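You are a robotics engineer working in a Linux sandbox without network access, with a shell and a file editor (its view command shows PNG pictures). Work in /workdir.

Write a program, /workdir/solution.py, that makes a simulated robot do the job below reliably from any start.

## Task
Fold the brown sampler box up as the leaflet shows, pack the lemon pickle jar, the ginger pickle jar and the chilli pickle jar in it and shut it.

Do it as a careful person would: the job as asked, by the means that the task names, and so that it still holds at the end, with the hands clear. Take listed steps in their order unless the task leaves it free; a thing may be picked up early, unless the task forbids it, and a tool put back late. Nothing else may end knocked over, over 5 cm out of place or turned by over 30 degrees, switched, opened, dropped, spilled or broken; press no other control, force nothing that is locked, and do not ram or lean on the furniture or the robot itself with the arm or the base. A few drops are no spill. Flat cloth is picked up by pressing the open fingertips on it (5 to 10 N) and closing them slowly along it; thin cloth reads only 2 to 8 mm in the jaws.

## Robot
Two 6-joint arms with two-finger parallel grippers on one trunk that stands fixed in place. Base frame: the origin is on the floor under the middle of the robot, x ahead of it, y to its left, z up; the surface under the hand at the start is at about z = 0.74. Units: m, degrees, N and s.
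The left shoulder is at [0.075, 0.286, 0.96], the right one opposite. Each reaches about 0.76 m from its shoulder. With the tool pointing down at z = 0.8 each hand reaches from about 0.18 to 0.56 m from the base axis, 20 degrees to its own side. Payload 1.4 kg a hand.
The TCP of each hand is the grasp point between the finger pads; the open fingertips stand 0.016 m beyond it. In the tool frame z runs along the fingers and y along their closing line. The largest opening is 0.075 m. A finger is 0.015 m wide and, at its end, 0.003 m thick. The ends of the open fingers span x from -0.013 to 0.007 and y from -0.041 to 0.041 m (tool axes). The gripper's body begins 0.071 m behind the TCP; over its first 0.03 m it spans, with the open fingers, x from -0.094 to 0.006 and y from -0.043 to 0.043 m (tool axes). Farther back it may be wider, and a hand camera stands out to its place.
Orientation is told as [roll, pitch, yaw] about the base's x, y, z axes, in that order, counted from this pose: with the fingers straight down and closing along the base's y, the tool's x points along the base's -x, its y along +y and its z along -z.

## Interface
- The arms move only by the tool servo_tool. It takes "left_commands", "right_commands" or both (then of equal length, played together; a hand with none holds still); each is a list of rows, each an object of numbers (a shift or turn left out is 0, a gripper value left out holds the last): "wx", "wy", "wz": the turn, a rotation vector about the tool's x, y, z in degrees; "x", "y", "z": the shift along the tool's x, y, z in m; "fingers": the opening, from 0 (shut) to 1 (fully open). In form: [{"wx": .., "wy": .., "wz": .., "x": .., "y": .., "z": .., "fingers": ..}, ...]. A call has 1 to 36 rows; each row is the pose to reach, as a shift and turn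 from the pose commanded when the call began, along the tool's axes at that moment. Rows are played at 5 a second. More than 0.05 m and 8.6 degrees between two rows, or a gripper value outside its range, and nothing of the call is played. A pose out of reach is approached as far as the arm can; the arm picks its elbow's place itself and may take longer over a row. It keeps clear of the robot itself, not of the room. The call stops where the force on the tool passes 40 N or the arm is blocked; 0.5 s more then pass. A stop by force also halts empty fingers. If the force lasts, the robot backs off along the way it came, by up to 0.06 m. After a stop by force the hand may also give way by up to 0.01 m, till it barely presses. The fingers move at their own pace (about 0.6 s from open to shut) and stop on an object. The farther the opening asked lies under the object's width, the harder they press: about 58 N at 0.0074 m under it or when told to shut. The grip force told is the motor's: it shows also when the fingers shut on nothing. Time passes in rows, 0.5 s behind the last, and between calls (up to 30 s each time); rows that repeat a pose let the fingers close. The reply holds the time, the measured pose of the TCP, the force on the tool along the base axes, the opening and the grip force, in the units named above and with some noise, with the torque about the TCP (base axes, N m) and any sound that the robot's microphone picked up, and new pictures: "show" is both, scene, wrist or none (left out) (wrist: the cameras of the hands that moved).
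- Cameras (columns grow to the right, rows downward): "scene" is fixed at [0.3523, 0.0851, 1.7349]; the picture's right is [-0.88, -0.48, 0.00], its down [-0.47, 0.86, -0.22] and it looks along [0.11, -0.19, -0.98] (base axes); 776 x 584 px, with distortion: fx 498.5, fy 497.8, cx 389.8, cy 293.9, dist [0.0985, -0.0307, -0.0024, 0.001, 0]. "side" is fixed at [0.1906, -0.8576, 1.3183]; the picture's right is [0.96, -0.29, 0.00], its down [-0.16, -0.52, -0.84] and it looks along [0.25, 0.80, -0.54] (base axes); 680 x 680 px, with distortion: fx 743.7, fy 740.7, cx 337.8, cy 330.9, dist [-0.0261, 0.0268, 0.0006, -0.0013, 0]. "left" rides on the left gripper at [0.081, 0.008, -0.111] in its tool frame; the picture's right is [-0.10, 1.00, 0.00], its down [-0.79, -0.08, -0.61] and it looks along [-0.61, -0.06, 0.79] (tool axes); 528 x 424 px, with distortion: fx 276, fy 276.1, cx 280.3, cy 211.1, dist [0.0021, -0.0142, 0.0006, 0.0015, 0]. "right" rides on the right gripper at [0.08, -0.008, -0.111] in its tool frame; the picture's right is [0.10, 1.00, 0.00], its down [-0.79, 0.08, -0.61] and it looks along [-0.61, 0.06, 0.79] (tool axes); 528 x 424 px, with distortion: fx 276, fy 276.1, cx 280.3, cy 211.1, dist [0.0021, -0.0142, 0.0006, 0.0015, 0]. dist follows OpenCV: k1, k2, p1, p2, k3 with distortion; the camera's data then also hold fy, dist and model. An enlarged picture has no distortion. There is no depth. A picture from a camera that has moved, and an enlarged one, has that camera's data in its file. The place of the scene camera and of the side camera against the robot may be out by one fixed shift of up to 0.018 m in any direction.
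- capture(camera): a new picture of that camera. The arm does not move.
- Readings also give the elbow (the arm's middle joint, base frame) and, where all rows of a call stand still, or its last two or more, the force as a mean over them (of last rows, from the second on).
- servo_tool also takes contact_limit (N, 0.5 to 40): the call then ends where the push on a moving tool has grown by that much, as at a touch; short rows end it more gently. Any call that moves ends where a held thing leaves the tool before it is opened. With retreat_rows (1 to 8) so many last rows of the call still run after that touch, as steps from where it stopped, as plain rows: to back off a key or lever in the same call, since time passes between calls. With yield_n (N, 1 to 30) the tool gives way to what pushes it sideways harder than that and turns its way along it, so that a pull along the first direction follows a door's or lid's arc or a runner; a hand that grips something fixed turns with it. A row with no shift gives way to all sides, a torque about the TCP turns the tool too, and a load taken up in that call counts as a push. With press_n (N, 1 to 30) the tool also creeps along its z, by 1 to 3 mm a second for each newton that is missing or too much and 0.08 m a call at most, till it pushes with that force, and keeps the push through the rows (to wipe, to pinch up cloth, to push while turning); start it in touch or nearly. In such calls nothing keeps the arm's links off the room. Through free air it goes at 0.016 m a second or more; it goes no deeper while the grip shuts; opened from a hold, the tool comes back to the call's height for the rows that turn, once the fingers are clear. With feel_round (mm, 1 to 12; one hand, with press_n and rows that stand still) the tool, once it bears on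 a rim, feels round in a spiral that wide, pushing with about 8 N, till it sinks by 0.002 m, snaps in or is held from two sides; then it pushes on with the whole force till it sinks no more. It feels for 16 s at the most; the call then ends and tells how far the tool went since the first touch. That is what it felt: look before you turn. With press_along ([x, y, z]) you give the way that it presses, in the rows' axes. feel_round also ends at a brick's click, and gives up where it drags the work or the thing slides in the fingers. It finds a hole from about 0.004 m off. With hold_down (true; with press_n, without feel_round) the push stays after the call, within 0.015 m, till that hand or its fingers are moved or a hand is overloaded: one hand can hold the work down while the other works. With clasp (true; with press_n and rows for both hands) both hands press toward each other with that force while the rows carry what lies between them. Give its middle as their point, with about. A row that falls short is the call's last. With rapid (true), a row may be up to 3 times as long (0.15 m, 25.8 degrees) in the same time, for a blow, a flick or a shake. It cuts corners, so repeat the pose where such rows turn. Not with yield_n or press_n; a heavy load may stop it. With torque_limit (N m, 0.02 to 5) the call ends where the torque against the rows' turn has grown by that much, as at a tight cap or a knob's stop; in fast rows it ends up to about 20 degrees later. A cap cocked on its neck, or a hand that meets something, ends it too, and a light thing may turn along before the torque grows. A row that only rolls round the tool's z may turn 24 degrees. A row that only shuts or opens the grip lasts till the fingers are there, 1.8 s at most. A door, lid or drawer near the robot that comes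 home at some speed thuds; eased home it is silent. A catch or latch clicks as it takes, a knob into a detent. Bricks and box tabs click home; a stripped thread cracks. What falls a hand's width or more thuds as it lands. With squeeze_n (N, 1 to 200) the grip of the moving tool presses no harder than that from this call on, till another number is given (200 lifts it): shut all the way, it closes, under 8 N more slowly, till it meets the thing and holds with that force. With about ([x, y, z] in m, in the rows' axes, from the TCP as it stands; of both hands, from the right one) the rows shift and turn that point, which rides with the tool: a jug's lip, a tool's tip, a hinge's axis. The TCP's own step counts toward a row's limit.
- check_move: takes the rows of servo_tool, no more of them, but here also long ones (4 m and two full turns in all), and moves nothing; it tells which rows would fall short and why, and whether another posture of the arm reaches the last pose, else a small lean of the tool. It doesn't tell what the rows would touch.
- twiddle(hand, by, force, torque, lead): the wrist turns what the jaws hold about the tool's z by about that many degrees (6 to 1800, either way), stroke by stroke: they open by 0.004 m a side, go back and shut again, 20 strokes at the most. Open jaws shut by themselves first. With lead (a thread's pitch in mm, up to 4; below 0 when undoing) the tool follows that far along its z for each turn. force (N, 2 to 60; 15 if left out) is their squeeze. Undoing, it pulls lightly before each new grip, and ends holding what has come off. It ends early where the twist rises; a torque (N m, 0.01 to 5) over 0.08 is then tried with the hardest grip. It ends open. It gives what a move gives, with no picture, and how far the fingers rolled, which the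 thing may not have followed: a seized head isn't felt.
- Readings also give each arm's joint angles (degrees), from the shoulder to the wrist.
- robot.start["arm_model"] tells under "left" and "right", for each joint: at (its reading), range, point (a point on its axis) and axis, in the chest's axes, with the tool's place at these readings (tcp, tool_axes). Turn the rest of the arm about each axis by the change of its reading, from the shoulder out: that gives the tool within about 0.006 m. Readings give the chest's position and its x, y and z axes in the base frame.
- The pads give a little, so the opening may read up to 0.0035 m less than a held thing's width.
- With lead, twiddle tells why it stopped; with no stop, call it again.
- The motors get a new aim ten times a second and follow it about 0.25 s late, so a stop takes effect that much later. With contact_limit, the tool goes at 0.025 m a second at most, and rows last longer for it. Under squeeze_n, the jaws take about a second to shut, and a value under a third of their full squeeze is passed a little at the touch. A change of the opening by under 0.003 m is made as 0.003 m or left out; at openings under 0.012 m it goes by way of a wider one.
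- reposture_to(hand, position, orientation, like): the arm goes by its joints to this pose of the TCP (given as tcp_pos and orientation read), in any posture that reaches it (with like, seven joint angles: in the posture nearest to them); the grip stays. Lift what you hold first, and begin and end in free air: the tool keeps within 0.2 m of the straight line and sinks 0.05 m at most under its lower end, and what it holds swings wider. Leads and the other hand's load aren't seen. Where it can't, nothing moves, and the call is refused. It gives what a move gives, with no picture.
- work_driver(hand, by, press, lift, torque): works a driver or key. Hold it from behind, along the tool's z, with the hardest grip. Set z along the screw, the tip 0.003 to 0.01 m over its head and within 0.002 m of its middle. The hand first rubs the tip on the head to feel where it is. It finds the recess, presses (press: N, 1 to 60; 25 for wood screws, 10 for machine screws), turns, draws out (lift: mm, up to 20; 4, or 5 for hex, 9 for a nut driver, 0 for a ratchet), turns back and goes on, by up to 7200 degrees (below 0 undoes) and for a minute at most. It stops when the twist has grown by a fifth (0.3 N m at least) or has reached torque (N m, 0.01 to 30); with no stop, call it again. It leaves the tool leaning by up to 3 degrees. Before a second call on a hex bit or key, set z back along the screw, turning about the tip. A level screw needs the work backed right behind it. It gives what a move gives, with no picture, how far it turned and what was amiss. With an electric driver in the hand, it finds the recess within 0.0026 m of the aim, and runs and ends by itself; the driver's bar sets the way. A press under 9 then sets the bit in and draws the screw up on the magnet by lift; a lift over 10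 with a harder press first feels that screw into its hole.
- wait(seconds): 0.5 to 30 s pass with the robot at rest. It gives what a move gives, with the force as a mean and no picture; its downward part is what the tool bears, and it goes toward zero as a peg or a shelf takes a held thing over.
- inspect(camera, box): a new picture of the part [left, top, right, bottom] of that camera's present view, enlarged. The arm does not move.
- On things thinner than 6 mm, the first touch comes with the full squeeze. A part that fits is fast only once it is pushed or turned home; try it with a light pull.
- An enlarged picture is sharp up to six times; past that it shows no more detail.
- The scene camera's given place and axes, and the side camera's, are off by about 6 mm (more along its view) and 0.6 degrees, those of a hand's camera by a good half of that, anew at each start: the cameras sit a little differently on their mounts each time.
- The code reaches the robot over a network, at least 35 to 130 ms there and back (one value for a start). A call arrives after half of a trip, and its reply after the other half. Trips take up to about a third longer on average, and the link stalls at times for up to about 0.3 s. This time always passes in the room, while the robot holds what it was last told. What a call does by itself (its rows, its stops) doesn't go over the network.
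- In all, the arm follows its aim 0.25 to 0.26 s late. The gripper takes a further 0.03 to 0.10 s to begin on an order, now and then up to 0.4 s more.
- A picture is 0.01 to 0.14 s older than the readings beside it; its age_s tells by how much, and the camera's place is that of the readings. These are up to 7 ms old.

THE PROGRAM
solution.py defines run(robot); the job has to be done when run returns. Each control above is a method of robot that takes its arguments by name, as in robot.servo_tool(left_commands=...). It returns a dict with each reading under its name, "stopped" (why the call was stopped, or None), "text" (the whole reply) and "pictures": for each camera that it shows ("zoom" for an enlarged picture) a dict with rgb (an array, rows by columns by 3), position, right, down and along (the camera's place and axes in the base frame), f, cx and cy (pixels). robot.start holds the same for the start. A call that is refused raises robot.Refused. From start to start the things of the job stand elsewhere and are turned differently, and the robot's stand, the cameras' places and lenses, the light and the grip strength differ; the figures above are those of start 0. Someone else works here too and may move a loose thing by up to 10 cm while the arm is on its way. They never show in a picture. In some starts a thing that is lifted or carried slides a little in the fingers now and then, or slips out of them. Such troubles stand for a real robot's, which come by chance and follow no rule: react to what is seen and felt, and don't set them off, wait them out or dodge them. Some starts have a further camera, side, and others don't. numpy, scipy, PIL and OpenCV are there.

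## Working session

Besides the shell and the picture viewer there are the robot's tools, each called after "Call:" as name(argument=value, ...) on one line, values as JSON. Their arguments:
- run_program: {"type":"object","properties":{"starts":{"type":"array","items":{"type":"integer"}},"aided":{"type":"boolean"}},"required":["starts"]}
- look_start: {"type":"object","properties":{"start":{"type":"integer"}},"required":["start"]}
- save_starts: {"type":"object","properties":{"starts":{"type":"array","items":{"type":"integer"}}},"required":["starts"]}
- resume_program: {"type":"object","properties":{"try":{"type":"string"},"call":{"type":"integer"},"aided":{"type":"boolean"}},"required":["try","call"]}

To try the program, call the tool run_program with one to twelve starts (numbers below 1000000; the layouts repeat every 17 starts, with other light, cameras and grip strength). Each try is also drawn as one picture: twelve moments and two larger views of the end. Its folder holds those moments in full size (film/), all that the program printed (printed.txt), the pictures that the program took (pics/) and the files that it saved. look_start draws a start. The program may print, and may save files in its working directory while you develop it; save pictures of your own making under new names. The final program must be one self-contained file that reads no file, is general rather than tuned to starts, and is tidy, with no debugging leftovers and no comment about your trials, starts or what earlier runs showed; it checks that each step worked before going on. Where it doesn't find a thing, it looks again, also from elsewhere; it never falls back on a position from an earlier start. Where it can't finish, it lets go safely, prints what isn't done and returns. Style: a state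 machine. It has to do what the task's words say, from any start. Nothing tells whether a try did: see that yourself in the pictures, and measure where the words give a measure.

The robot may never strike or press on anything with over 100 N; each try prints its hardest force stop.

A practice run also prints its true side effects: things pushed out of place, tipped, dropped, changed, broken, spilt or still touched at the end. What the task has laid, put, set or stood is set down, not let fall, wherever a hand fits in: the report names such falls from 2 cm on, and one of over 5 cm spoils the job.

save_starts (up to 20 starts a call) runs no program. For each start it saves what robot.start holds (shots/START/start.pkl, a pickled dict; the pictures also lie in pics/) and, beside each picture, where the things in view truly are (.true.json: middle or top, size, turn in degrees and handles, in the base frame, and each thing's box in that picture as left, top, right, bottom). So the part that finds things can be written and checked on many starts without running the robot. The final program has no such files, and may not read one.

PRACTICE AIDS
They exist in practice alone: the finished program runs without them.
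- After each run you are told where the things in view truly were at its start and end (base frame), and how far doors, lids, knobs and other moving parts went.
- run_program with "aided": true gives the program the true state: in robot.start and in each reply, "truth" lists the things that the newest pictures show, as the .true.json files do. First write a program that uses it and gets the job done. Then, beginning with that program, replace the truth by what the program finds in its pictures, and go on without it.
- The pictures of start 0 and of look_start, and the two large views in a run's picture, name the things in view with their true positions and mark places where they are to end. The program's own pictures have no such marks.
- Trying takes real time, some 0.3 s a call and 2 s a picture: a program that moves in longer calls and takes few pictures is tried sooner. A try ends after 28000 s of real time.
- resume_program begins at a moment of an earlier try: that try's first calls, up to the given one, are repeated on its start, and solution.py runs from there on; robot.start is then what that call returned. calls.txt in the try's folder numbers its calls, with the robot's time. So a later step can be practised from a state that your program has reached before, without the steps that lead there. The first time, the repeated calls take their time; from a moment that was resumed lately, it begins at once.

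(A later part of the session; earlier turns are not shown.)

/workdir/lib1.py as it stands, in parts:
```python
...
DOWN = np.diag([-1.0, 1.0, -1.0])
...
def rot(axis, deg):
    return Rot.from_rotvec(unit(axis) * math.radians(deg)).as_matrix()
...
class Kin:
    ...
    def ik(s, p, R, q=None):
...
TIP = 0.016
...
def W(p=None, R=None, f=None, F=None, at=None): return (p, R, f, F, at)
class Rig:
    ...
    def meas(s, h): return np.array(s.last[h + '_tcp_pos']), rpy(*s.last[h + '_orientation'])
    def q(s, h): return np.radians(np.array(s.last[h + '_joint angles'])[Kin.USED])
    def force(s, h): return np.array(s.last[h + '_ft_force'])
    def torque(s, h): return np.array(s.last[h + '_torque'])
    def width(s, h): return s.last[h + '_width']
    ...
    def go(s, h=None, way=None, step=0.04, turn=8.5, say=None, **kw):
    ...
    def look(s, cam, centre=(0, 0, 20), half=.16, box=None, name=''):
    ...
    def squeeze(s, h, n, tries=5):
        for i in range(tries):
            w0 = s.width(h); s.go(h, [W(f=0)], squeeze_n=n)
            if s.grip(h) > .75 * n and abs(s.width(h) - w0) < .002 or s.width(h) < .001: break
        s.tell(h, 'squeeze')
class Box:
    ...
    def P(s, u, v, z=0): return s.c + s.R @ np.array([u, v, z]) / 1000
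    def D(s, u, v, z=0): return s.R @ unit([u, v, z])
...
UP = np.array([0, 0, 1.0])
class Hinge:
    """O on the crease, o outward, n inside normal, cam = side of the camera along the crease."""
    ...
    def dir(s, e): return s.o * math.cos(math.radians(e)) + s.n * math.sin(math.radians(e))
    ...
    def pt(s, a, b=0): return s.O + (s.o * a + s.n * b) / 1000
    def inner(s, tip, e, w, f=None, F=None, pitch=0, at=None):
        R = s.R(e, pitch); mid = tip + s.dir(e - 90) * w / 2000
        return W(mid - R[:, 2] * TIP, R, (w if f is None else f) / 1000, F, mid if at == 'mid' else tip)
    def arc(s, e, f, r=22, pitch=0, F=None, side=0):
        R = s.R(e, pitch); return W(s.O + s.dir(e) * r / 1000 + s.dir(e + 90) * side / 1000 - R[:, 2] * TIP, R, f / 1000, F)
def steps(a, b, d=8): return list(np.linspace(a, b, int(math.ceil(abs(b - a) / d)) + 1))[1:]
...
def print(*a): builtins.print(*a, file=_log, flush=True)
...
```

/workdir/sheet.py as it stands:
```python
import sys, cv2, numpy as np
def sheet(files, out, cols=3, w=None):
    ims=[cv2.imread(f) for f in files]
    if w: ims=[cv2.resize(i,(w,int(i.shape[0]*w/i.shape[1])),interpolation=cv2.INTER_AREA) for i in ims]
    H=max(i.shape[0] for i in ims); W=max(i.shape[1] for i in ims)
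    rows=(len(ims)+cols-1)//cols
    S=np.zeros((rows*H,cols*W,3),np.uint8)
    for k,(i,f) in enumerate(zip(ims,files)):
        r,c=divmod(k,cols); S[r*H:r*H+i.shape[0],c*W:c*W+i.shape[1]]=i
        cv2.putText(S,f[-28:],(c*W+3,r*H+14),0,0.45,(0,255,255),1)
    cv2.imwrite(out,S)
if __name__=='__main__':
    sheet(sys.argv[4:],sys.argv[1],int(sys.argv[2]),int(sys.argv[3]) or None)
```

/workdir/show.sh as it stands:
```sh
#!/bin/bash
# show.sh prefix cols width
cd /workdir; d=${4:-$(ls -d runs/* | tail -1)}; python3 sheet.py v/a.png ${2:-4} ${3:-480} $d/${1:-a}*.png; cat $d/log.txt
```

View /workdir/v/a.png

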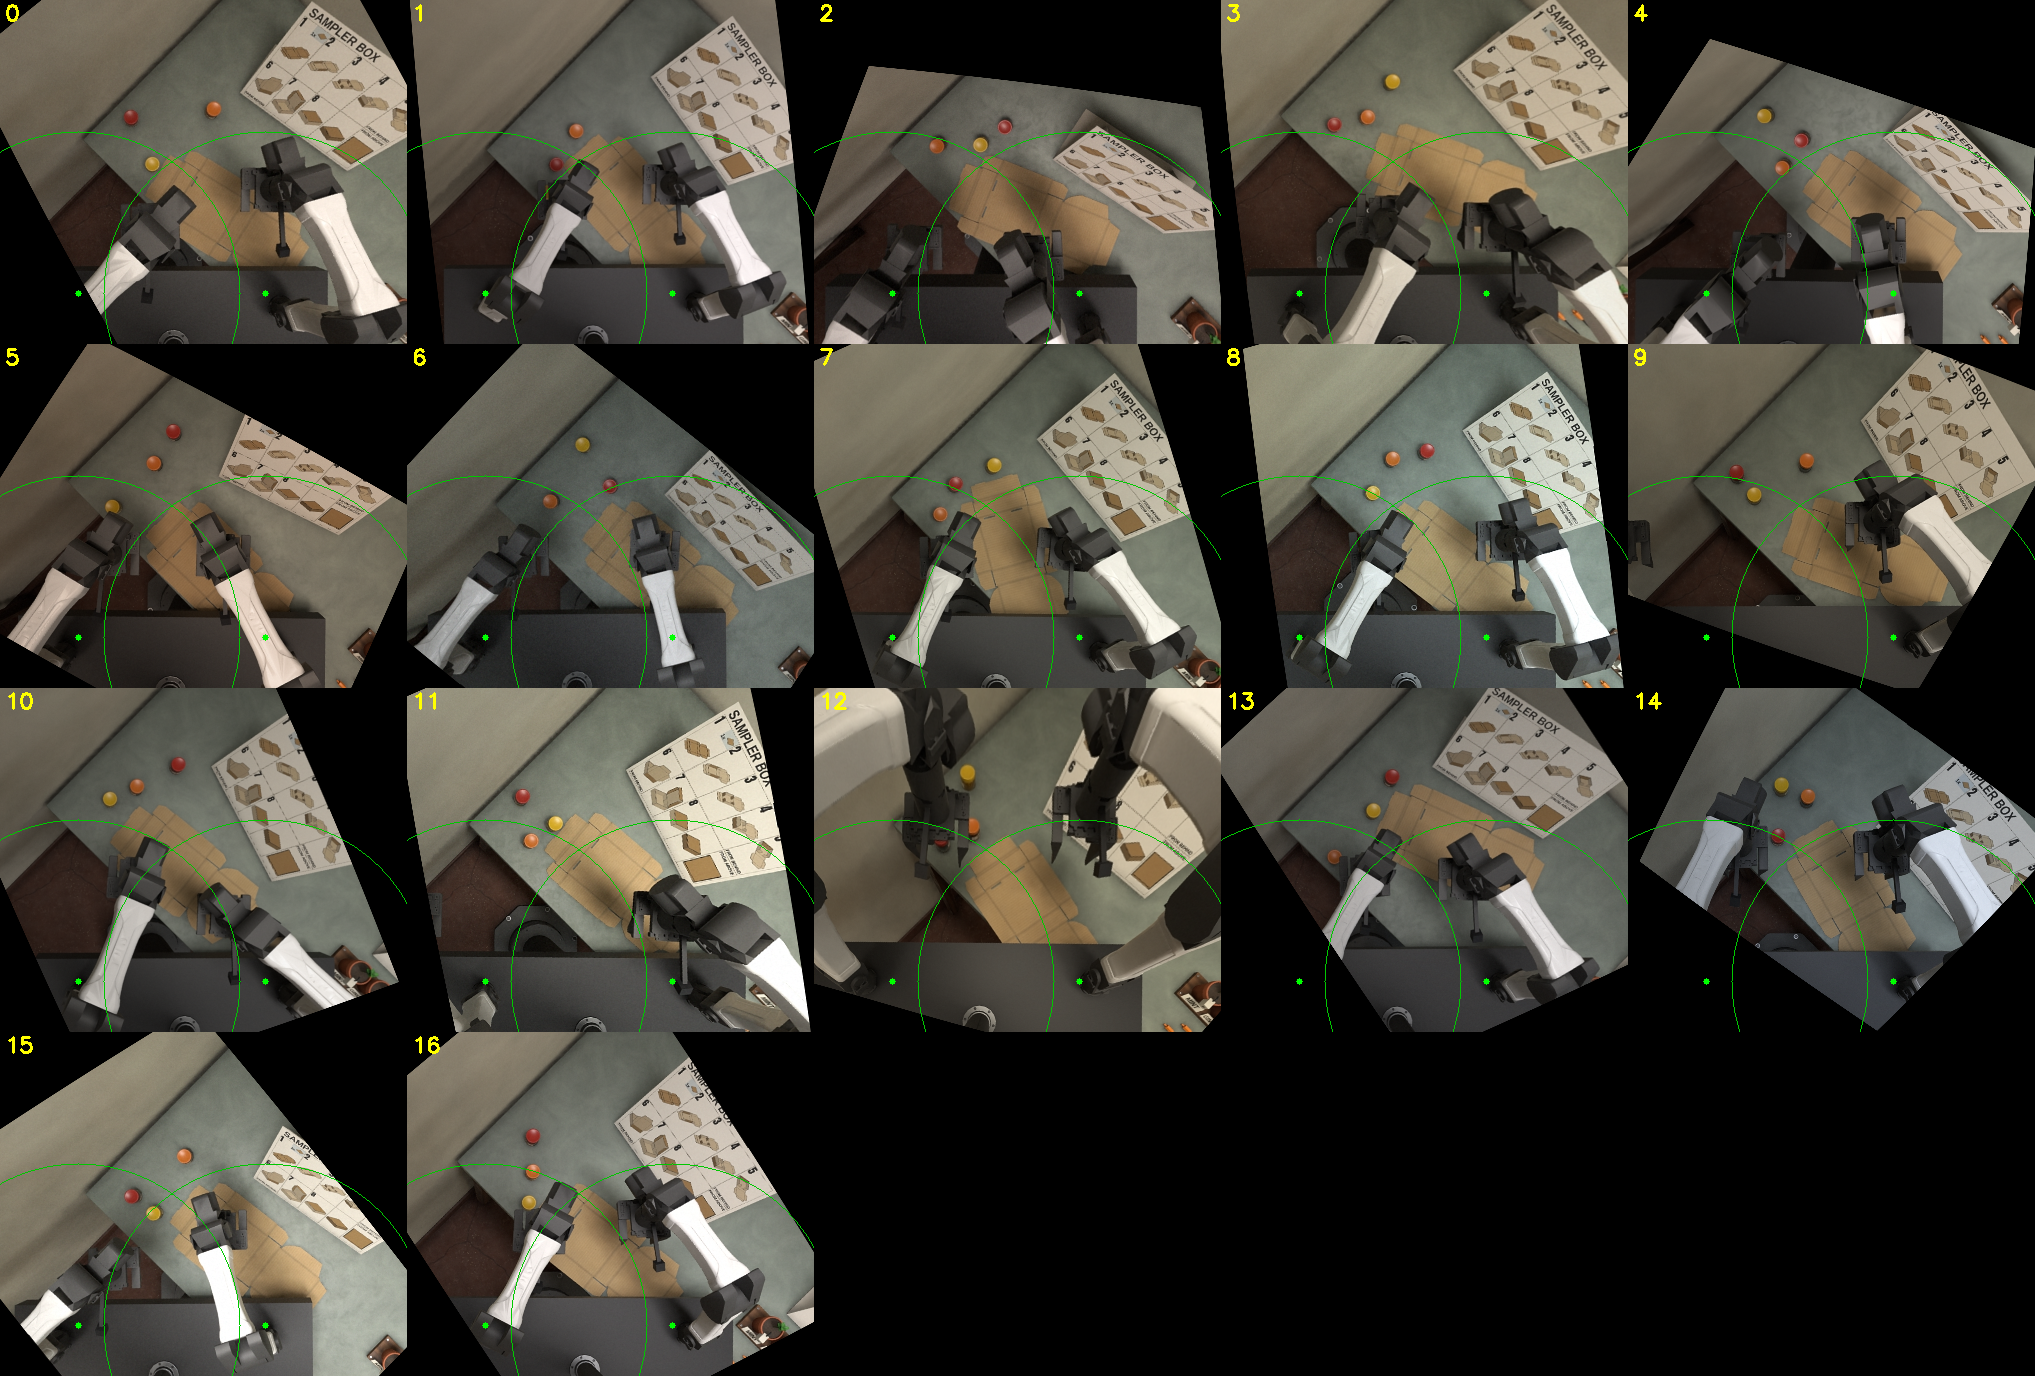

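```bash
cd /workdir && cat > prim.py <<'E'
def tips(g, h, H):
    p, R = g.meas(h); y = R[:, 1] * np.sign(R[:, 1] @ H.o); m = p + R[:, 2] * TIP
    return m - y * g.width(h) / 2, m + y * g.width(h) / 2
def claw(g, h, H, L, top=145, P=28, S=24, stages=5, e=87.0, look=False):
    """H.O on the card's mid plane at the crease, L = flap width"""
    w = min(75, L + 24); a0 = L + 10 - w
    g.go(h, [H.inner(H.pt(a0, 25), e, w), H.inner(H.pt(a0, 6), e, w)])
    def press(a, e, w, n=P): return H.inner(H.pt(a, 0), e, w, F=-H.n * n, at='mid')
    g.go(h, [H.inner(H.pt(a0, 1), e, w), press(a0, e, w, 10), press(a0, e, w, 20)], say='press')
    axis = np.cross(H.o, H.n)
    for i in range(6):
        F = g.force(h) @ H.n; cp = (g.torque(h) @ axis) / max(F, 5) * 1000
        print('   cp', round(cp), round(F), e)
        if -w * .25 < cp < w * .2: break
        e += 1.0 if cp > 0 else -1.0
        g.go(h, [press(a0, e, w, 20)])
    e -= 1
    g.go(h, [press(-12, e, L + 12, P * .8), press(-5, e, L + 4, P)], say='close')
    g.squeeze(h, S)
    for stage in range(stages):
        tip = tips(g, h, H)[0]; w = g.width(h) * 1000
        if w < 8: break
        g.go(h, [H.inner(tip, x, w, 0, F=-H.n * P) for x in [e + 2] + steps(e + 2, top, 6) + [top] * 3], say='lift')
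        if look: g.look(h)
        if g.width(h) * 1000 < w - 10: return False
        e = 89; back = tip - H.o * .007
        g.go(h, [H.inner(tip, top, L + 8, F=-H.n * P * .5)] * 2 + [H.inner(tip + H.n * .005, top, L + 10)] + [H.inner(back + H.n * .007, x, L + 16) for x in steps(top, e)], say='back')
        if look: g.look(h)
        g.go(h, [H.inner(back, e, L + 14, F=-H.n * P * .5), H.inner(back, e, w + 5, F=-H.n * P)]); g.squeeze(h, S)
        if look: g.look(h)
    return g.width(h) < .008
def bend(g, h, H, e, top, back, hold, pitch=0, r=15):
    g.go(h, [H.arc(e, 14, r=2), H.arc(e, 14, r=r, pitch=pitch), H.arc(e, 0, r=r, pitch=pitch), H.arc(e, 0, r=r, pitch=pitch)], squeeze_n=200, say='pinch')
    g.go(h, [H.arc(x, 0, r=r, pitch=pitch) for x in steps(e, top)], say='bend')
    if hold: g.robot.wait(seconds=hold)
    g.look(h, name='bent')
    g.go(h, [H.arc(x, 0, r=r, pitch=pitch) for x in steps(top, back)] + [H.arc(back, 30, r=r + 5, pitch=pitch), H.arc(back, 30, r=75, pitch=pitch)], say='back'); g.look(h, name='free')
def finger_cloud():
    pts = []
    for t in np.arange(0, 72, 2.0):
        y = 2.5 + .19 * t if t < 25 else 7.3 + .47 * (t - 25)
        for x, k in ((5, 1), (-7, 1), (-7 - t / 2, .7), (-7 - t, .4)): pts += [(x, y * k, -t), (x, -y * k, -t)]
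    return np.array(pts) / 1000
FINGER = finger_cloud()
def pushing(H, e, R, r, s, span, L, M, f=0):
    """finger behind the flap at angle e; contact about r mm from the crease, tip s mm along H.x; flap reaches span along H.x"""
    d, m = H.dir(e), H.dir(e + 90); P = FINGER @ R.T
    pd, pm, pa = P @ d * 1000, P @ m * 1000, P @ H.x * 1000 + s
    rt = r
    for _ in range(3):
        ok = (pa > span[0]) & (pa < span[1]) & (pd + rt < L); ok[:2] = True
        top = pm[ok].max(); wt = np.exp((pm[ok] - top) / 3); wt /= wt.sum(); rt = r - wt @ pd[ok]
    tip = H.O + (d * rt + H.x * s - m * (top + 1.5)) / 1000
    return W(tip - R[:, 2] * TIP, R, f, m * M / r * 1000 if M else None, tip + wt @ P[ok])
def tipW(tip, R, f=0, F=None): return W(np.asarray(tip) - R[:, 2] * TIP, R, f, F)
def up(g, h, z=.86):
    p, R = g.cmd[h]; return W([p[0], p[1], max(p[2], z)], R)
def hold(g, h, tip, R, n=18):
    g.go(h, [up(g, h), tipW(tip + UP * .11, R), tipW(tip + UP * .01, R), tipW(tip, R), tipW(tip, R, F=-UP * n)], say='hold')
def margin(g, h, way): return round(min(g.kin[h].ik(w[0], w[1], g.q(h))[1] for w in way))
def ear(g, h, t, s, R, top=140, lean=8):
    B = g.B; ax = B.D(0, s * math.sin(math.radians(lean)), math.cos(math.radians(lean)))
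    H = Hinge(B.P(t * 83.2, s * 81.5, 1.5), B.D(t, 0), np.cross(B.D(1, 0), ax) * s, ax)
    way = [pushing(H, e, R, 38, 28, (0, 48), 57, 0.1 * min(1, max(0, e) / 90)) for e in [-22] + steps(-22, top, 9)]
    print('ear margin', margin(g, h, way))
    g.go(h, [up(g, h), W(way[0][0] + UP * .07, R, 0), way[0]], say='by ear')
    g.go(h, way + [way[-1]] * 5, say='ear'); g.look('side', name='ear bent')
    back = [pushing(H, e, R, 38, 28, (0, 48), 57, 0) for e in steps(top, 70, 15)]
    g.go(h, back + [W(back[-1][0] + UP * .06, R)], say='off')
E
cat > e9.py <<'E'
def main(robot):
    g=Rig(robot,0); B=g.B; h='right'
    H=Hinge(B.P(0,-81.5,1.5),B.D(0,-1),UP,B.D(-1,0))
    g.go(h,[H.arc(95,40,r=80)])
    H=Hinge(B.P(10,81.5,1.5),B.D(0,1),UP,B.D(-1,0))
    g.go(h,[H.inner(H.pt(-15,80),87,70)])
    if claw(g,h,H,49.5,look=True): bend(g,h,H,88,138,90,30,pitch=10)
E
cat lib1.py prim.py e9.py > solution.py; tail -5 runs/023_start0/calls.txt
```

```text
79 150.4 s inspect
80 152.5 s servo_tool
81 152.7 s inspect
82 161.3 s wait
83 161.4 s capture
```

Call:
resume_program(try="023_start0", call=80, aided=true)

```text
start 0: the program ran to its end; ended at 218 s after 23 calls; force stops 0; side effects: none; picture: runs/024_start0/film.png
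truly, at the start (base frame, m): brown sampler box middle [0.341, -0.12, 0.741], turned 148.0 degrees; lemon pickle jar middle [0.472, 0.058, 0.76], turned 74.0 degrees; brown sampler box inside top [0.34, -0.122, 0.743], turned 148.0 degrees; ginger pickle jar middle [0.641, -0.131, 0.76], turned -167.0 degrees; chilli pickle jar middle [0.616, 0.123, 0.76], turned -70.0 degrees; brown sampler box back wall middle [0.282, -0.215, 0.741], turned to -0.0 degrees (shut 90.0, open 0.0); brown sampler box left back ear middle [0.372, -0.27, 0.741], turned to 0.0 degrees (shut 90.0, open 0.0); brown sampler box left side middle [0.431, -0.176, 0.741], turned to 0.0 degrees (shut 90.0, open 0.0); brown sampler box lid middle [0.226, -0.305, 0.741], turned to 0.0 degrees (shut 90.0, open 0.0); brown sampler box right back ear middle [0.192, -0.158, 0.741], turned to 0.0 degrees (shut 90.0, open 0.0); brown sampler box left lid wing middle [0.306, -0.358, 0.741], turned to 0.0 degrees (shut 90.0, open 0.0); brown sampler box right front ear middle [0.31, 0.031, 0.741], turned to -0.0 degrees (shut 90.0, open 0.0); brown sampler box right side middle [0.25, -0.064, 0.741], turned to 0.0 degrees (shut 90.0, open 0.0); brown sampler box front wall middle [0.399, -0.026, 0.741], turned to -0.0 degrees (shut 90.0, open 0.0); brown sampler box left front ear middle [0.49, -0.081, 0.741], turned to -0.0 degrees (shut 90.0, open 0.0); brown sampler box right lid wing middle [0.143, -0.257, 0.741], turned to 0.0 degrees (shut 90.0, open 0.0)
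truly, at the end (base frame, m): brown sampler box middle [0.354, -0.13, 0.741], turned 149.0 degrees; lemon pickle jar middle [0.472, 0.058, 0.76], turned 74.0 degrees; brown sampler box inside top [0.353, -0.131, 0.743], turned 149.0 degrees; ginger pickle jar middle [0.641, -0.131, 0.76], turned -167.0 degrees; chilli pickle jar middle [0.616, 0.123, 0.76], turned -70.0 degrees; brown sampler box right side middle [0.279, -0.084, 0.766], turned to 77.4 degrees (shut 90.0, open 0.0); brown sampler box right front ear middle [0.337, 0.012, 0.765], turned to -0.8 degrees (shut 90.0, open 0.0); brown sampler box right back ear middle [0.221, -0.179, 0.765], turned to -1.2 degrees (shut 90.0, open 0.0); brown sampler box front wall middle [0.411, -0.034, 0.742], turned to 0.2 degrees (shut 90.0, open 0.0); brown sampler box back wall middle [0.296, -0.225, 0.742], turned to 0.0 degrees (shut 90.0, open 0.0); brown sampler box wall top middle [0.426, -0.011, 0.742], turned to -0.0 degrees (shut 90.0, open 0.0); brown sampler box left side middle [0.428, -0.175, 0.765], turned to 76.2 degrees (shut 90.0, open 0.0); brown sampler box inner wall middle [0.44, 0.013, 0.742], turned to -0.0 degrees (shut 90.0, open 0.0); brown sampler box left front ear middle [0.488, -0.079, 0.765], turned to -2.3 degrees (shut 90.0, open 0.0); brown sampler box left back ear middle [0.372, -0.27, 0.765], turned to -2.4 degrees (shut 90.0, open 0.0); brown sampler box right lid wing middle [0.157, -0.268, 0.742], turned to 0.6 degrees (shut 90.0, open 0.0)
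truly, parts that move: brown sampler box back wall turns from 90 (shut) to 0 (open) degrees: -0 at the start, -0.2 to 1.3 on the way, 0 at the end; brown sampler box left back ear turns from 90 (shut) to 0 (open) degrees: 0 at the start, -10.3 to 0.1 on the way, -2.4 at the end; brown sampler box left side turns from 90 (shut) to 0 (open) degrees: 0 at the start, 0 to 143.9 on the way, 76.2 at the end; brown sampler box lid turns from 90 (shut) to 0 (open) degrees: 0 at the start, -0.1 to 0 on the way, -0 at the end; brown sampler box right back ear turns from 90 (shut) to 0 (open) degrees: 0 at the start, -1.2 to 0.3 on the way, -1.2 at the end; brown sampler box left lid wing turns from 90 (shut) to 0 (open) degrees: 0 at the start, 0 to 0.2 on the way, 0.2 at the end; brown sampler box right front ear turns from 90 (shut) to 0 (open) degrees: -0 at the start, -0.8 to 0.9 on the way, -0.8 at the end; brown sampler box right side turns from 90 (shut) to 0 (open) degrees: 0 at the start, 0 to 130.4 on the way, 77.4 at the end
```

```bash
cd /workdir && ./show.sh a 5 300
```

```text
resumed 0.0002 /workdir/runs/023_start0/rec.pkl
press   t158.1 r tip(10 106 1) z(0.00 -0.04 -1.00) F(1 -3 25) T(0.8 -0.0 -0.0) w72.6 g0
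   cp 33 25 87.0
   cp 20 21 88.0
   cp 3 22 89.0
close   t160.8 r tip(11 106 0) z(0.00 -0.03 -1.00) F(-1 3 28) T(-0.5 -0.0 0.1) w53.8 g5
squeeze t166.5 r tip(11 106 0) z(0.01 -0.03 -1.00) F(1 4 27) T(-0.6 0.1 0.0) w53.5 g20
lift    t169.9 r tip(8 92 16) z(-0.02 0.80 -0.60) F(-5 6 26) T(-0.0 -0.0 0.1) w44.6 g19
  >> 0  {'Lbe': -2.4, 'Lfe': -2.3, 'Lside': 76.4, 'Rfe': 0.8, 'Rside': 58.3, 'Rwing': 0.7, 'front wall': 0.8} box [0.356, -0.125, 0.741] 149.0 tilt 0
back    t173.2 r tip(9 110 8) z(-0.00 -0.01 -1.00) F(3 0 -3) T(0.1 0.0 0.0) w65.3 g0
  >> 1  {'Lbe': -2.4, 'Lfe': -2.3, 'Lside': 76.4, 'Rfe': 0.8, 'Rside': 26.6, 'Rwing': 0.7} box [0.358, -0.125, 0.741] 149.0 tilt 0
squeeze t180.4 r tip(11 92 1) z(0.01 -0.09 -1.00) F(-1 -4 28) T(-0.5 -0.1 -0.1) w2.6 g24
  >> 2  {'Lbe': -2.4, 'Lfe': -2.3, 'Lside': 76.4, 'Rfe': 0.8, 'Rside': 83.5, 'Rwing': 0.7} box [0.358, -0.124, 0.741] 149.0 tilt 0
pinch   t182.8 r tip(5 86 17) z(0.17 -0.05 -0.98) F(3 -1 0) T(-0.2 0.1 0.0) w2.0 g58
bend    t184.9 r tip(4 79 23) z(0.15 0.74 -0.65) F(-2 4 19) T(-2.8 -0.7 -0.0) w3.3 g58
  >> 3 bent {'Lbe': -2.4, 'Lfe': -2.3, 'Lside': 76.2, 'Rbe': -1.2, 'Rfe': -0.8, 'Rside': 130.4, 'Rwing': 0.7, 'back wall': 0.8, 'front wall': 0.8} box [0.361, -0.132, 0.748] 147.0 tilt 5
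back    t218.2 r tip(8 95 75) z(0.17 0.01 -0.99) F(-0 -0 -2) T(-0.0 -0.0 0.0) w30.0 g0
  >> 4 free {'Lbe': -2.4, 'Lfe': -2.3, 'Lside': 76.2, 'Rbe': -1.2, 'Rfe': -0.8, 'Rside': 77.4} box [0.354, -0.13, 0.741] 149.0 tilt 0
```

```bash
cd /workdir && ls runs/024_start0 runs/024_start0/film | head -60 | tr '\n' ' '
```

```text
runs/024_start0: a00.png a01.png a02.png a03.png a04.png calls.txt film film.png log.txt pics printed.txt rec.pkl solution.py  runs/024_start0/film: 00_74s.png 01_80s.png 02_91s.png 03_107s.png 04_117s.png 05_131s.png 06_153s.png 07_161s.png 08_170s.png 09_180s.png 10_216s.png 11_218s.png 
```

View /workdir/runs/024_start0/film.png

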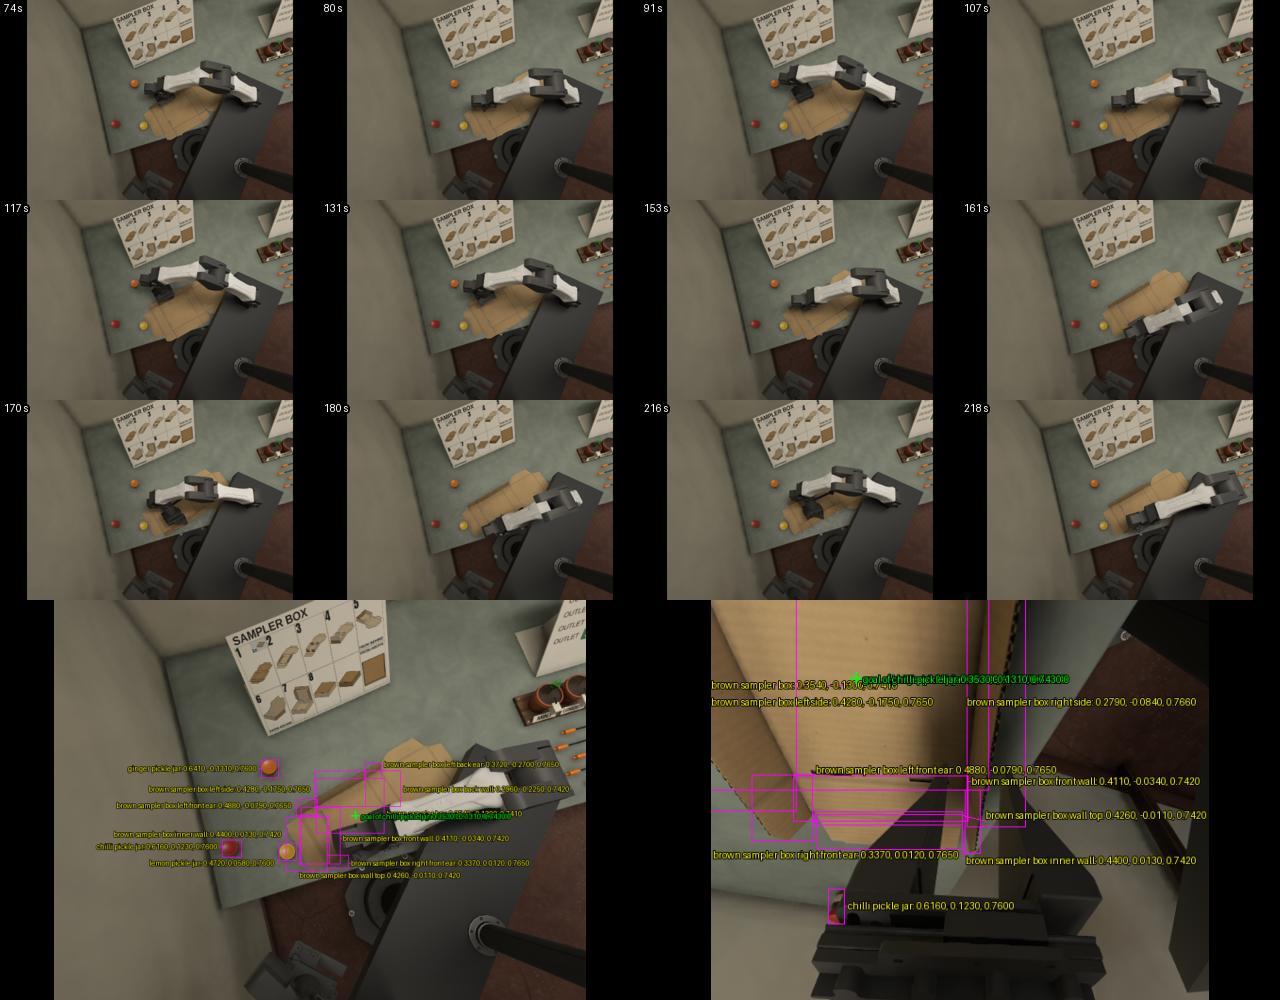

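```bash
cd /workdir
cat > e10.py <<'E'
def main(robot):
    g=Rig(robot,0); B=g.B
    RR=B.R@rot([0,1,0],-20)@DOWN
    hold(g,'right',B.P(-150,0,1),RR)
    RL=B.R@rot([0,0,1],-90)@rot([0,1,0],-25)@DOWN
    g.go('left',[tipW(B.P(110,100,130),RL)])
    ear(g,'left',1,1,RL,lean=13); g.look('left')
    ear(g,'left',1,-1,RL,lean=13); g.look('left')
    hold(g,'left',B.P(150,0,1),RL)
    RR=B.R@rot([0,1,0],-5)@DOWN
    g.go('right',[tipW(B.P(-150,0,20),None if 0 else B.R@rot([0,1,0],-20)@DOWN),tipW(B.P(-150,0,90),RR)])
    ear(g,'right',-1,-1,RR,lean=13); g.look('right')
    ear(g,'right',-1,1,RR,lean=13); g.look('right')
E
cat lib1.py prim.py e10.py > solution.py; tail -2 runs/024_start0/calls.txt
```

```text
102 218.2 s servo_tool
103 218.3 s inspect
```

Call:
resume_program(try="024_start0", call=102, aided=true)

```text
start 0: the program ran to its end; ended at 221 s after 2 calls; force stops 1, the hardest at 40 N; side effects: sampler lid is still touched; picture: runs/025_start0/film.png
truly, at the start (base frame, m): brown sampler box middle [0.341, -0.12, 0.741], turned 148.0 degrees; lemon pickle jar middle [0.472, 0.058, 0.76], turned 74.0 degrees; brown sampler box inside top [0.34, -0.122, 0.743], turned 148.0 degrees; ginger pickle jar middle [0.641, -0.131, 0.76], turned -167.0 degrees; chilli pickle jar middle [0.616, 0.123, 0.76], turned -70.0 degrees; brown sampler box back wall middle [0.282, -0.215, 0.741], turned to -0.0 degrees (shut 90.0, open 0.0); brown sampler box left back ear middle [0.372, -0.27, 0.741], turned to 0.0 degrees (shut 90.0, open 0.0); brown sampler box left side middle [0.431, -0.176, 0.741], turned to 0.0 degrees (shut 90.0, open 0.0); brown sampler box lid middle [0.226, -0.305, 0.741], turned to 0.0 degrees (shut 90.0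, open 0.0); brown sampler box right back ear middle [0.192, -0.158, 0.741], turned to 0.0 degrees (shut 90.0, open 0.0); brown sampler box left lid wing middle [0.306, -0.358, 0.741], turned to 0.0 degrees (shut 90.0, open 0.0); brown sampler box right front ear middle [0.31, 0.031, 0.741], turned to -0.0 degrees (shut 90.0, open 0.0); brown sampler box right side middle [0.25, -0.064, 0.741], turned to 0.0 degrees (shut 90.0, open 0.0); brown sampler box front wall middle [0.399, -0.026, 0.741], turned to -0.0 degrees (shut 90.0, open 0.0); brown sampler box left front ear middle [0.49, -0.081, 0.741], turned to -0.0 degrees (shut 90.0, open 0.0); brown sampler box right lid wing middle [0.143, -0.257, 0.741], turned to 0.0 degrees (shut 90.0, open 0.0)
truly, at the end (base frame, m): brown sampler box middle [0.353, -0.129, 0.742], turned 149.0 degrees; lemon pickle jar middle [0.472, 0.058, 0.76], turned 74.0 degrees; brown sampler box inside top [0.352, -0.131, 0.743], turned 149.0 degrees; ginger pickle jar middle [0.641, -0.131, 0.76], turned -167.0 degrees; chilli pickle jar middle [0.616, 0.123, 0.76], turned -70.0 degrees; brown sampler box back wall middle [0.295, -0.224, 0.742], turned to -0.1 degrees (shut 90.0, open 0.0); brown sampler box lid middle [0.24, -0.315, 0.741], turned to 0.1 degrees (shut 90.0, open 0.0); brown sampler box left back ear middle [0.371, -0.27, 0.765], turned to -2.4 degrees (shut 90.0, open 0.0); brown sampler box right back ear middle [0.221, -0.178, 0.765], turned to -1.2 degrees (shut 90.0, open 0.0); brown sampler box left lid wing middle [0.321, -0.368, 0.742], turned to 1.4 degrees (shut 90.0, open 0.0); brown sampler box right lid wing middle [0.157, -0.268, 0.742], turned to 0.7 degrees (shut 90.0, open 0.0); brown sampler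 box lid flap middle [0.187, -0.401, 0.742], turned to 0.0 degrees (shut 90.0, open 0.0); brown sampler box left side middle [0.428, -0.175, 0.765], turned to 76.2 degrees (shut 90.0, open 0.0); brown sampler box right side middle [0.279, -0.084, 0.766], turned to 77.3 degrees (shut 90.0, open 0.0); brown sampler box front wall middle [0.411, -0.034, 0.742], turned to 0.2 degrees (shut 90.0, open 0.0); brown sampler box left front ear middle [0.487, -0.079, 0.765], turned to -2.3 degrees (shut 90.0, open 0.0)
truly, parts that move: brown sampler box back wall turns from 90 (shut) to 0 (open) degrees: -0 at the start, -0.1 to 1.3 on the way, -0.1 at the end; brown sampler box left back ear turns from 90 (shut) to 0 (open) degrees: 0 at the start, -2.4 to 0 on the way, -2.4 at the end; brown sampler box left side turns from 90 (shut) to 0 (open) degrees: 0 at the start, 0 to 84.4 on the way, 76.2 at the end; brown sampler box lid turns from 90 (shut) to 0 (open) degrees: 0 at the start, 0 to 0.1 on the way, 0.1 at the end; brown sampler box right back ear turns from 90 (shut) to 0 (open) degrees: 0 at the start, -1.2 to 0.3 on the way, -1.2 at the end; brown sampler box left lid wing turns from 90 (shut) to 0 (open) degrees: 0 at the start, 0 to 1.4 on the way, 1.4 at the end; brown sampler box right front ear turns from 90 (shut) to 0 (open) degrees: -0 at the start, -0.8 to 0.9 on the way, -0.8 at the end; brown sampler box right side turns from 90 (shut) to 0 (open) degrees: 0 at the start, 0 to 130.4 on the way, 77.3 at the end
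```

```bash
cd /workdir && ./show.sh a 4 400
```

```text
resumed 0.0003 /workdir/runs/024_start0/rec.pkl
   ! ['stopped in row 11 (right hand): the force on the tool passed its limit at 40 N (the readings are from after the stop); the commanded pose is now the measured one']
hold    t221.2 r tip(-150 -2 7) z(0.34 -0.01 -0.94) F(1 1 4) T(-0.0 0.1 -0.0) w0.0 g0
MOVE FELL SHORT[ WARN:0@0.011] global loadsave.cpp:275 findDecoder imread_('runs/025_start0/a*.png'): can't open/read file: check file path/integrity
Traceback (most recent call last):
  File "/workdir/sheet.py", line 13, in <module>
    sheet(sys.argv[4:],sys.argv[1],int(sys.argv[2]),int(sys.argv[3]) or None)
    ~~~~~^^^^^^^^^^^^^^^^^^^^^^^^^^^^^^^^^^^^^^^^^^^^^^^^^^^^^^^^^^^^^^^^^^^^
  File "/workdir/sheet.py", line 4, in sheet
    if w: ims=[cv2.resize(i,(w,int(i.shape[0]*w/i.shape[1])),interpolation=cv2.INTER_AREA) for i in ims]
                                   ^^^^^^^
AttributeError: 'NoneType' object has no attribute 'shape'
```

View /workdir/v/a.png

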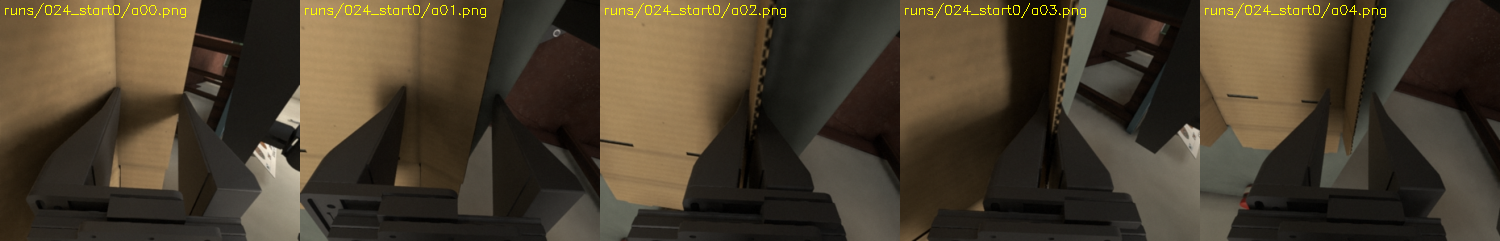

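```bash
cd /workdir && python3 - <<'E'
s=open('prim.py').read()
a=s.index("def hold("); b=s.index("def margin(")
s=s[:a]+'''def land(g, h, tip, R, f=0, n=18):
    g.go(h, [tipW(tip + UP * z / 1000, R, f) for z in (16, 12, 9, 6, 3, 0, -2)])
    for i in range(3):
        if g.force(h)[2] > 8 or g.meas(h)[0][2] - g.cmd[h][0][2] > .003: break
        g.go(h, [W(g.cmd[h][0] - UP * .002), W(g.cmd[h][0] - UP * .004)])
    p, Rm = g.meas(h); tip = np.r_[tip[:2], (p + Rm[:, 2] * TIP)[2]]
    g.go(h, [tipW(tip, R, f, F=-UP * n)], say='land'); return tip
def hold(g, h, tip, R, n=18):
    g.go(h, [up(g, h), tipW(tip + UP * .11, R), tipW(tip + UP * .02, R)]); return land(g, h, tip, R, 0, n)
'''+s[b:]
open('prim.py','w').write(s)
E
cat > show.sh <<'E'
#!/bin/bash
# show.sh prefix cols width
cd /workdir; d=${4:-$(ls -d runs/* | tail -1)}; rm -f v/a.png; ls $d/${1:-a}*.png >/dev/null 2>&1 && python3 sheet.py v/a.png ${2:-4} ${3:-480} $d/${1:-a}*.png; cat $d/log.txt
E
cat lib1.py prim.py e10.py > solution.py
```

```text
(no output)
```

Call:
resume_program(try="024_start0", call=102, aided=true)

```text
start 0: the program ran to its end; ended at 237 s after 11 calls; force stops 0; side effects: sampler lid is still touched; picture: runs/026_start0/film.png
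truly, at the start (base frame, m): brown sampler box middle [0.341, -0.12, 0.741], turned 148.0 degrees; lemon pickle jar middle [0.472, 0.058, 0.76], turned 74.0 degrees; brown sampler box inside top [0.34, -0.122, 0.743], turned 148.0 degrees; ginger pickle jar middle [0.641, -0.131, 0.76], turned -167.0 degrees; chilli pickle jar middle [0.616, 0.123, 0.76], turned -70.0 degrees; brown sampler box back wall middle [0.282, -0.215, 0.741], turned to -0.0 degrees (shut 90.0, open 0.0); brown sampler box left back ear middle [0.372, -0.27, 0.741], turned to 0.0 degrees (shut 90.0, open 0.0); brown sampler box left side middle [0.431, -0.176, 0.741], turned to 0.0 degrees (shut 90.0, open 0.0); brown sampler box lid middle [0.226, -0.305, 0.741], turned to 0.0 degrees (shut 90.0, open 0.0); brown sampler box right back ear middle [0.192, -0.158, 0.741], turned to 0.0 degrees (shut 90.0, open 0.0); brown sampler box left lid wing middle [0.306, -0.358, 0.741], turned to 0.0 degrees (shut 90.0, open 0.0); brown sampler box right front ear middle [0.31, 0.031, 0.741], turned to -0.0 degrees (shut 90.0, open 0.0); brown sampler box right side middle [0.25, -0.064, 0.741], turned to 0.0 degrees (shut 90.0, open 0.0); brown sampler box front wall middle [0.399, -0.026, 0.741], turned to -0.0 degrees (shut 90.0, open 0.0); brown sampler box left front ear middle [0.49, -0.081, 0.741], turned to -0.0 degrees (shut 90.0, open 0.0); brown sampler box right lid wing middle [0.143, -0.257, 0.741], turned to 0.0 degrees (shut 90.0, open 0.0)
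truly, at the end (base frame, m): brown sampler box middle [0.354, -0.13, 0.742], turned 149.0 degrees; lemon pickle jar middle [0.472, 0.058, 0.76], turned 74.0 degrees; brown sampler box inside top [0.353, -0.131, 0.743], turned 149.0 degrees; ginger pickle jar middle [0.641, -0.131, 0.76], turned -167.0 degrees; chilli pickle jar middle [0.616, 0.123, 0.76], turned -70.0 degrees; brown sampler box back wall middle [0.296, -0.225, 0.741], turned to -0.1 degrees (shut 90.0, open 0.0); brown sampler box lid middle [0.241, -0.315, 0.741], turned to 0.1 degrees (shut 90.0, open 0.0); brown sampler box left back ear middle [0.372, -0.27, 0.765], turned to -2.4 degrees (shut 90.0, open 0.0); brown sampler box left front ear middle [0.488, -0.079, 0.765], turned to -2.3 degrees (shut 90.0, open 0.0); brown sampler box right back ear middle [0.22, -0.178, 0.765], turned to -1.2 degrees (shut 90.0, open 0.0); brown sampler box left lid wing middle [0.321, -0.368, 0.742], turned to 1.3 degrees (shut 90.0, open 0.0); brown sampler box right lid wing middle [0.157, -0.268, 0.742], turned to 0.6 degrees (shut 90.0, open 0.0); brown sampler box left side middle [0.428, -0.175, 0.765], turned to 76.2 degrees (shut 90.0, open 0.0); brown sampler box front wall middle [0.411, -0.034, 0.742], turned to 0.1 degrees (shut 90.0, open 0.0); brown sampler box lid flap middle [0.188, -0.402, 0.741], turned to 0.0 degrees (shut 90.0, open 0.0); brown sampler box wall top middle [0.426, -0.011, 0.742], turned to -0.0 degrees (shut 90.0, open 0.0)
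truly, parts that move: brown sampler box back wall turns from 90 (shut) to 0 (open) degrees: -0 at the start, -0.2 to -0 on the way, -0.1 at the end; brown sampler box left back ear turns from 90 (shut) to 0 (open) degrees: 0 at the start, -2.4 to 0 on the way, -2.4 at the end; brown sampler box left side turns from 90 (shut) to 0 (open) degrees: 0 at the start, 0 to 76.2 on the way, 76.2 at the end; brown sampler box lid turns from 90 (shut) to 0 (open) degrees: 0 at the start, 0 to 0.2 on the way, 0.1 at the end; brown sampler box right back ear turns from 90 (shut) to 0 (open) degrees: 0 at the start, -1.2 to 0 on the way, -1.2 at the end; brown sampler box left lid wing turns from 90 (shut) to 0 (open) degrees: 0 at the start, 0 to 1.4 on the way, 1.3 at the end; brown sampler box right front ear turns from 90 (shut) to 0 (open) degrees: -0 at the start, -0.8 to 155.2 on the way, 82.2 at the end; brown sampler box right side turns from 90 (shut) to 0 (open) degrees: 0 at the start, 0 to 77.4 on the way, 73.1 at the end
```

```bash
cd /workdir && ./show.sh a 4 400
```

```text
resumed 0.0003 /workdir/runs/024_start0/rec.pkl
land    t223.7 r tip(-154 3 3) z(0.32 0.01 -0.95) F(-2 1 25) T(0.0 0.1 -0.1) w0.0 g44
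ear margin 49
by ear  t227.4 l tip(115 119 22) z(-0.00 -0.42 -0.91) F(0 -0 2) T(0.1 0.0 -0.0) w0.0 g44
ear     t233.0 l tip(61 64 34) z(-0.00 -0.39 -0.92) F(1 -2 -0) T(-0.0 -0.0 -0.0) w0.0 g44
  >> 0 ear bent {'Lbe': -2.4, 'Lwing': 1.3, 'Rbe': -1.2, 'Rfe': 155.2, 'Rside': 74.8} box [0.354, -0.13, 0.741] 149.0 tilt 0
off     t235.2 l tip(104 62 93) z(0.00 -0.42 -0.91) F(-1 -0 -2) T(-0.1 0.0 0.0) w0.0 g45
  >> 1  {'Lbe': -2.4, 'Lwing': 1.3, 'Rbe': -1.2, 'Rfe': 82.2, 'Rside': 73.1} box [0.354, -0.13, 0.742] 149.0 tilt 0
ear margin -99
   ! ["left hand out of reach, approached as far as the arm can: row 6 (row 6: the arm can't take that pose from this posture; short by 0.019 m and 0.0 degrees)"]
by ear  t237.3 l tip(112 -100 87) z(0.01 -0.40 -0.92) F(-0 -3 -2) T(0.1 -0.0 -0.0) w0.0 g44
MOVE FELL SHORT
```

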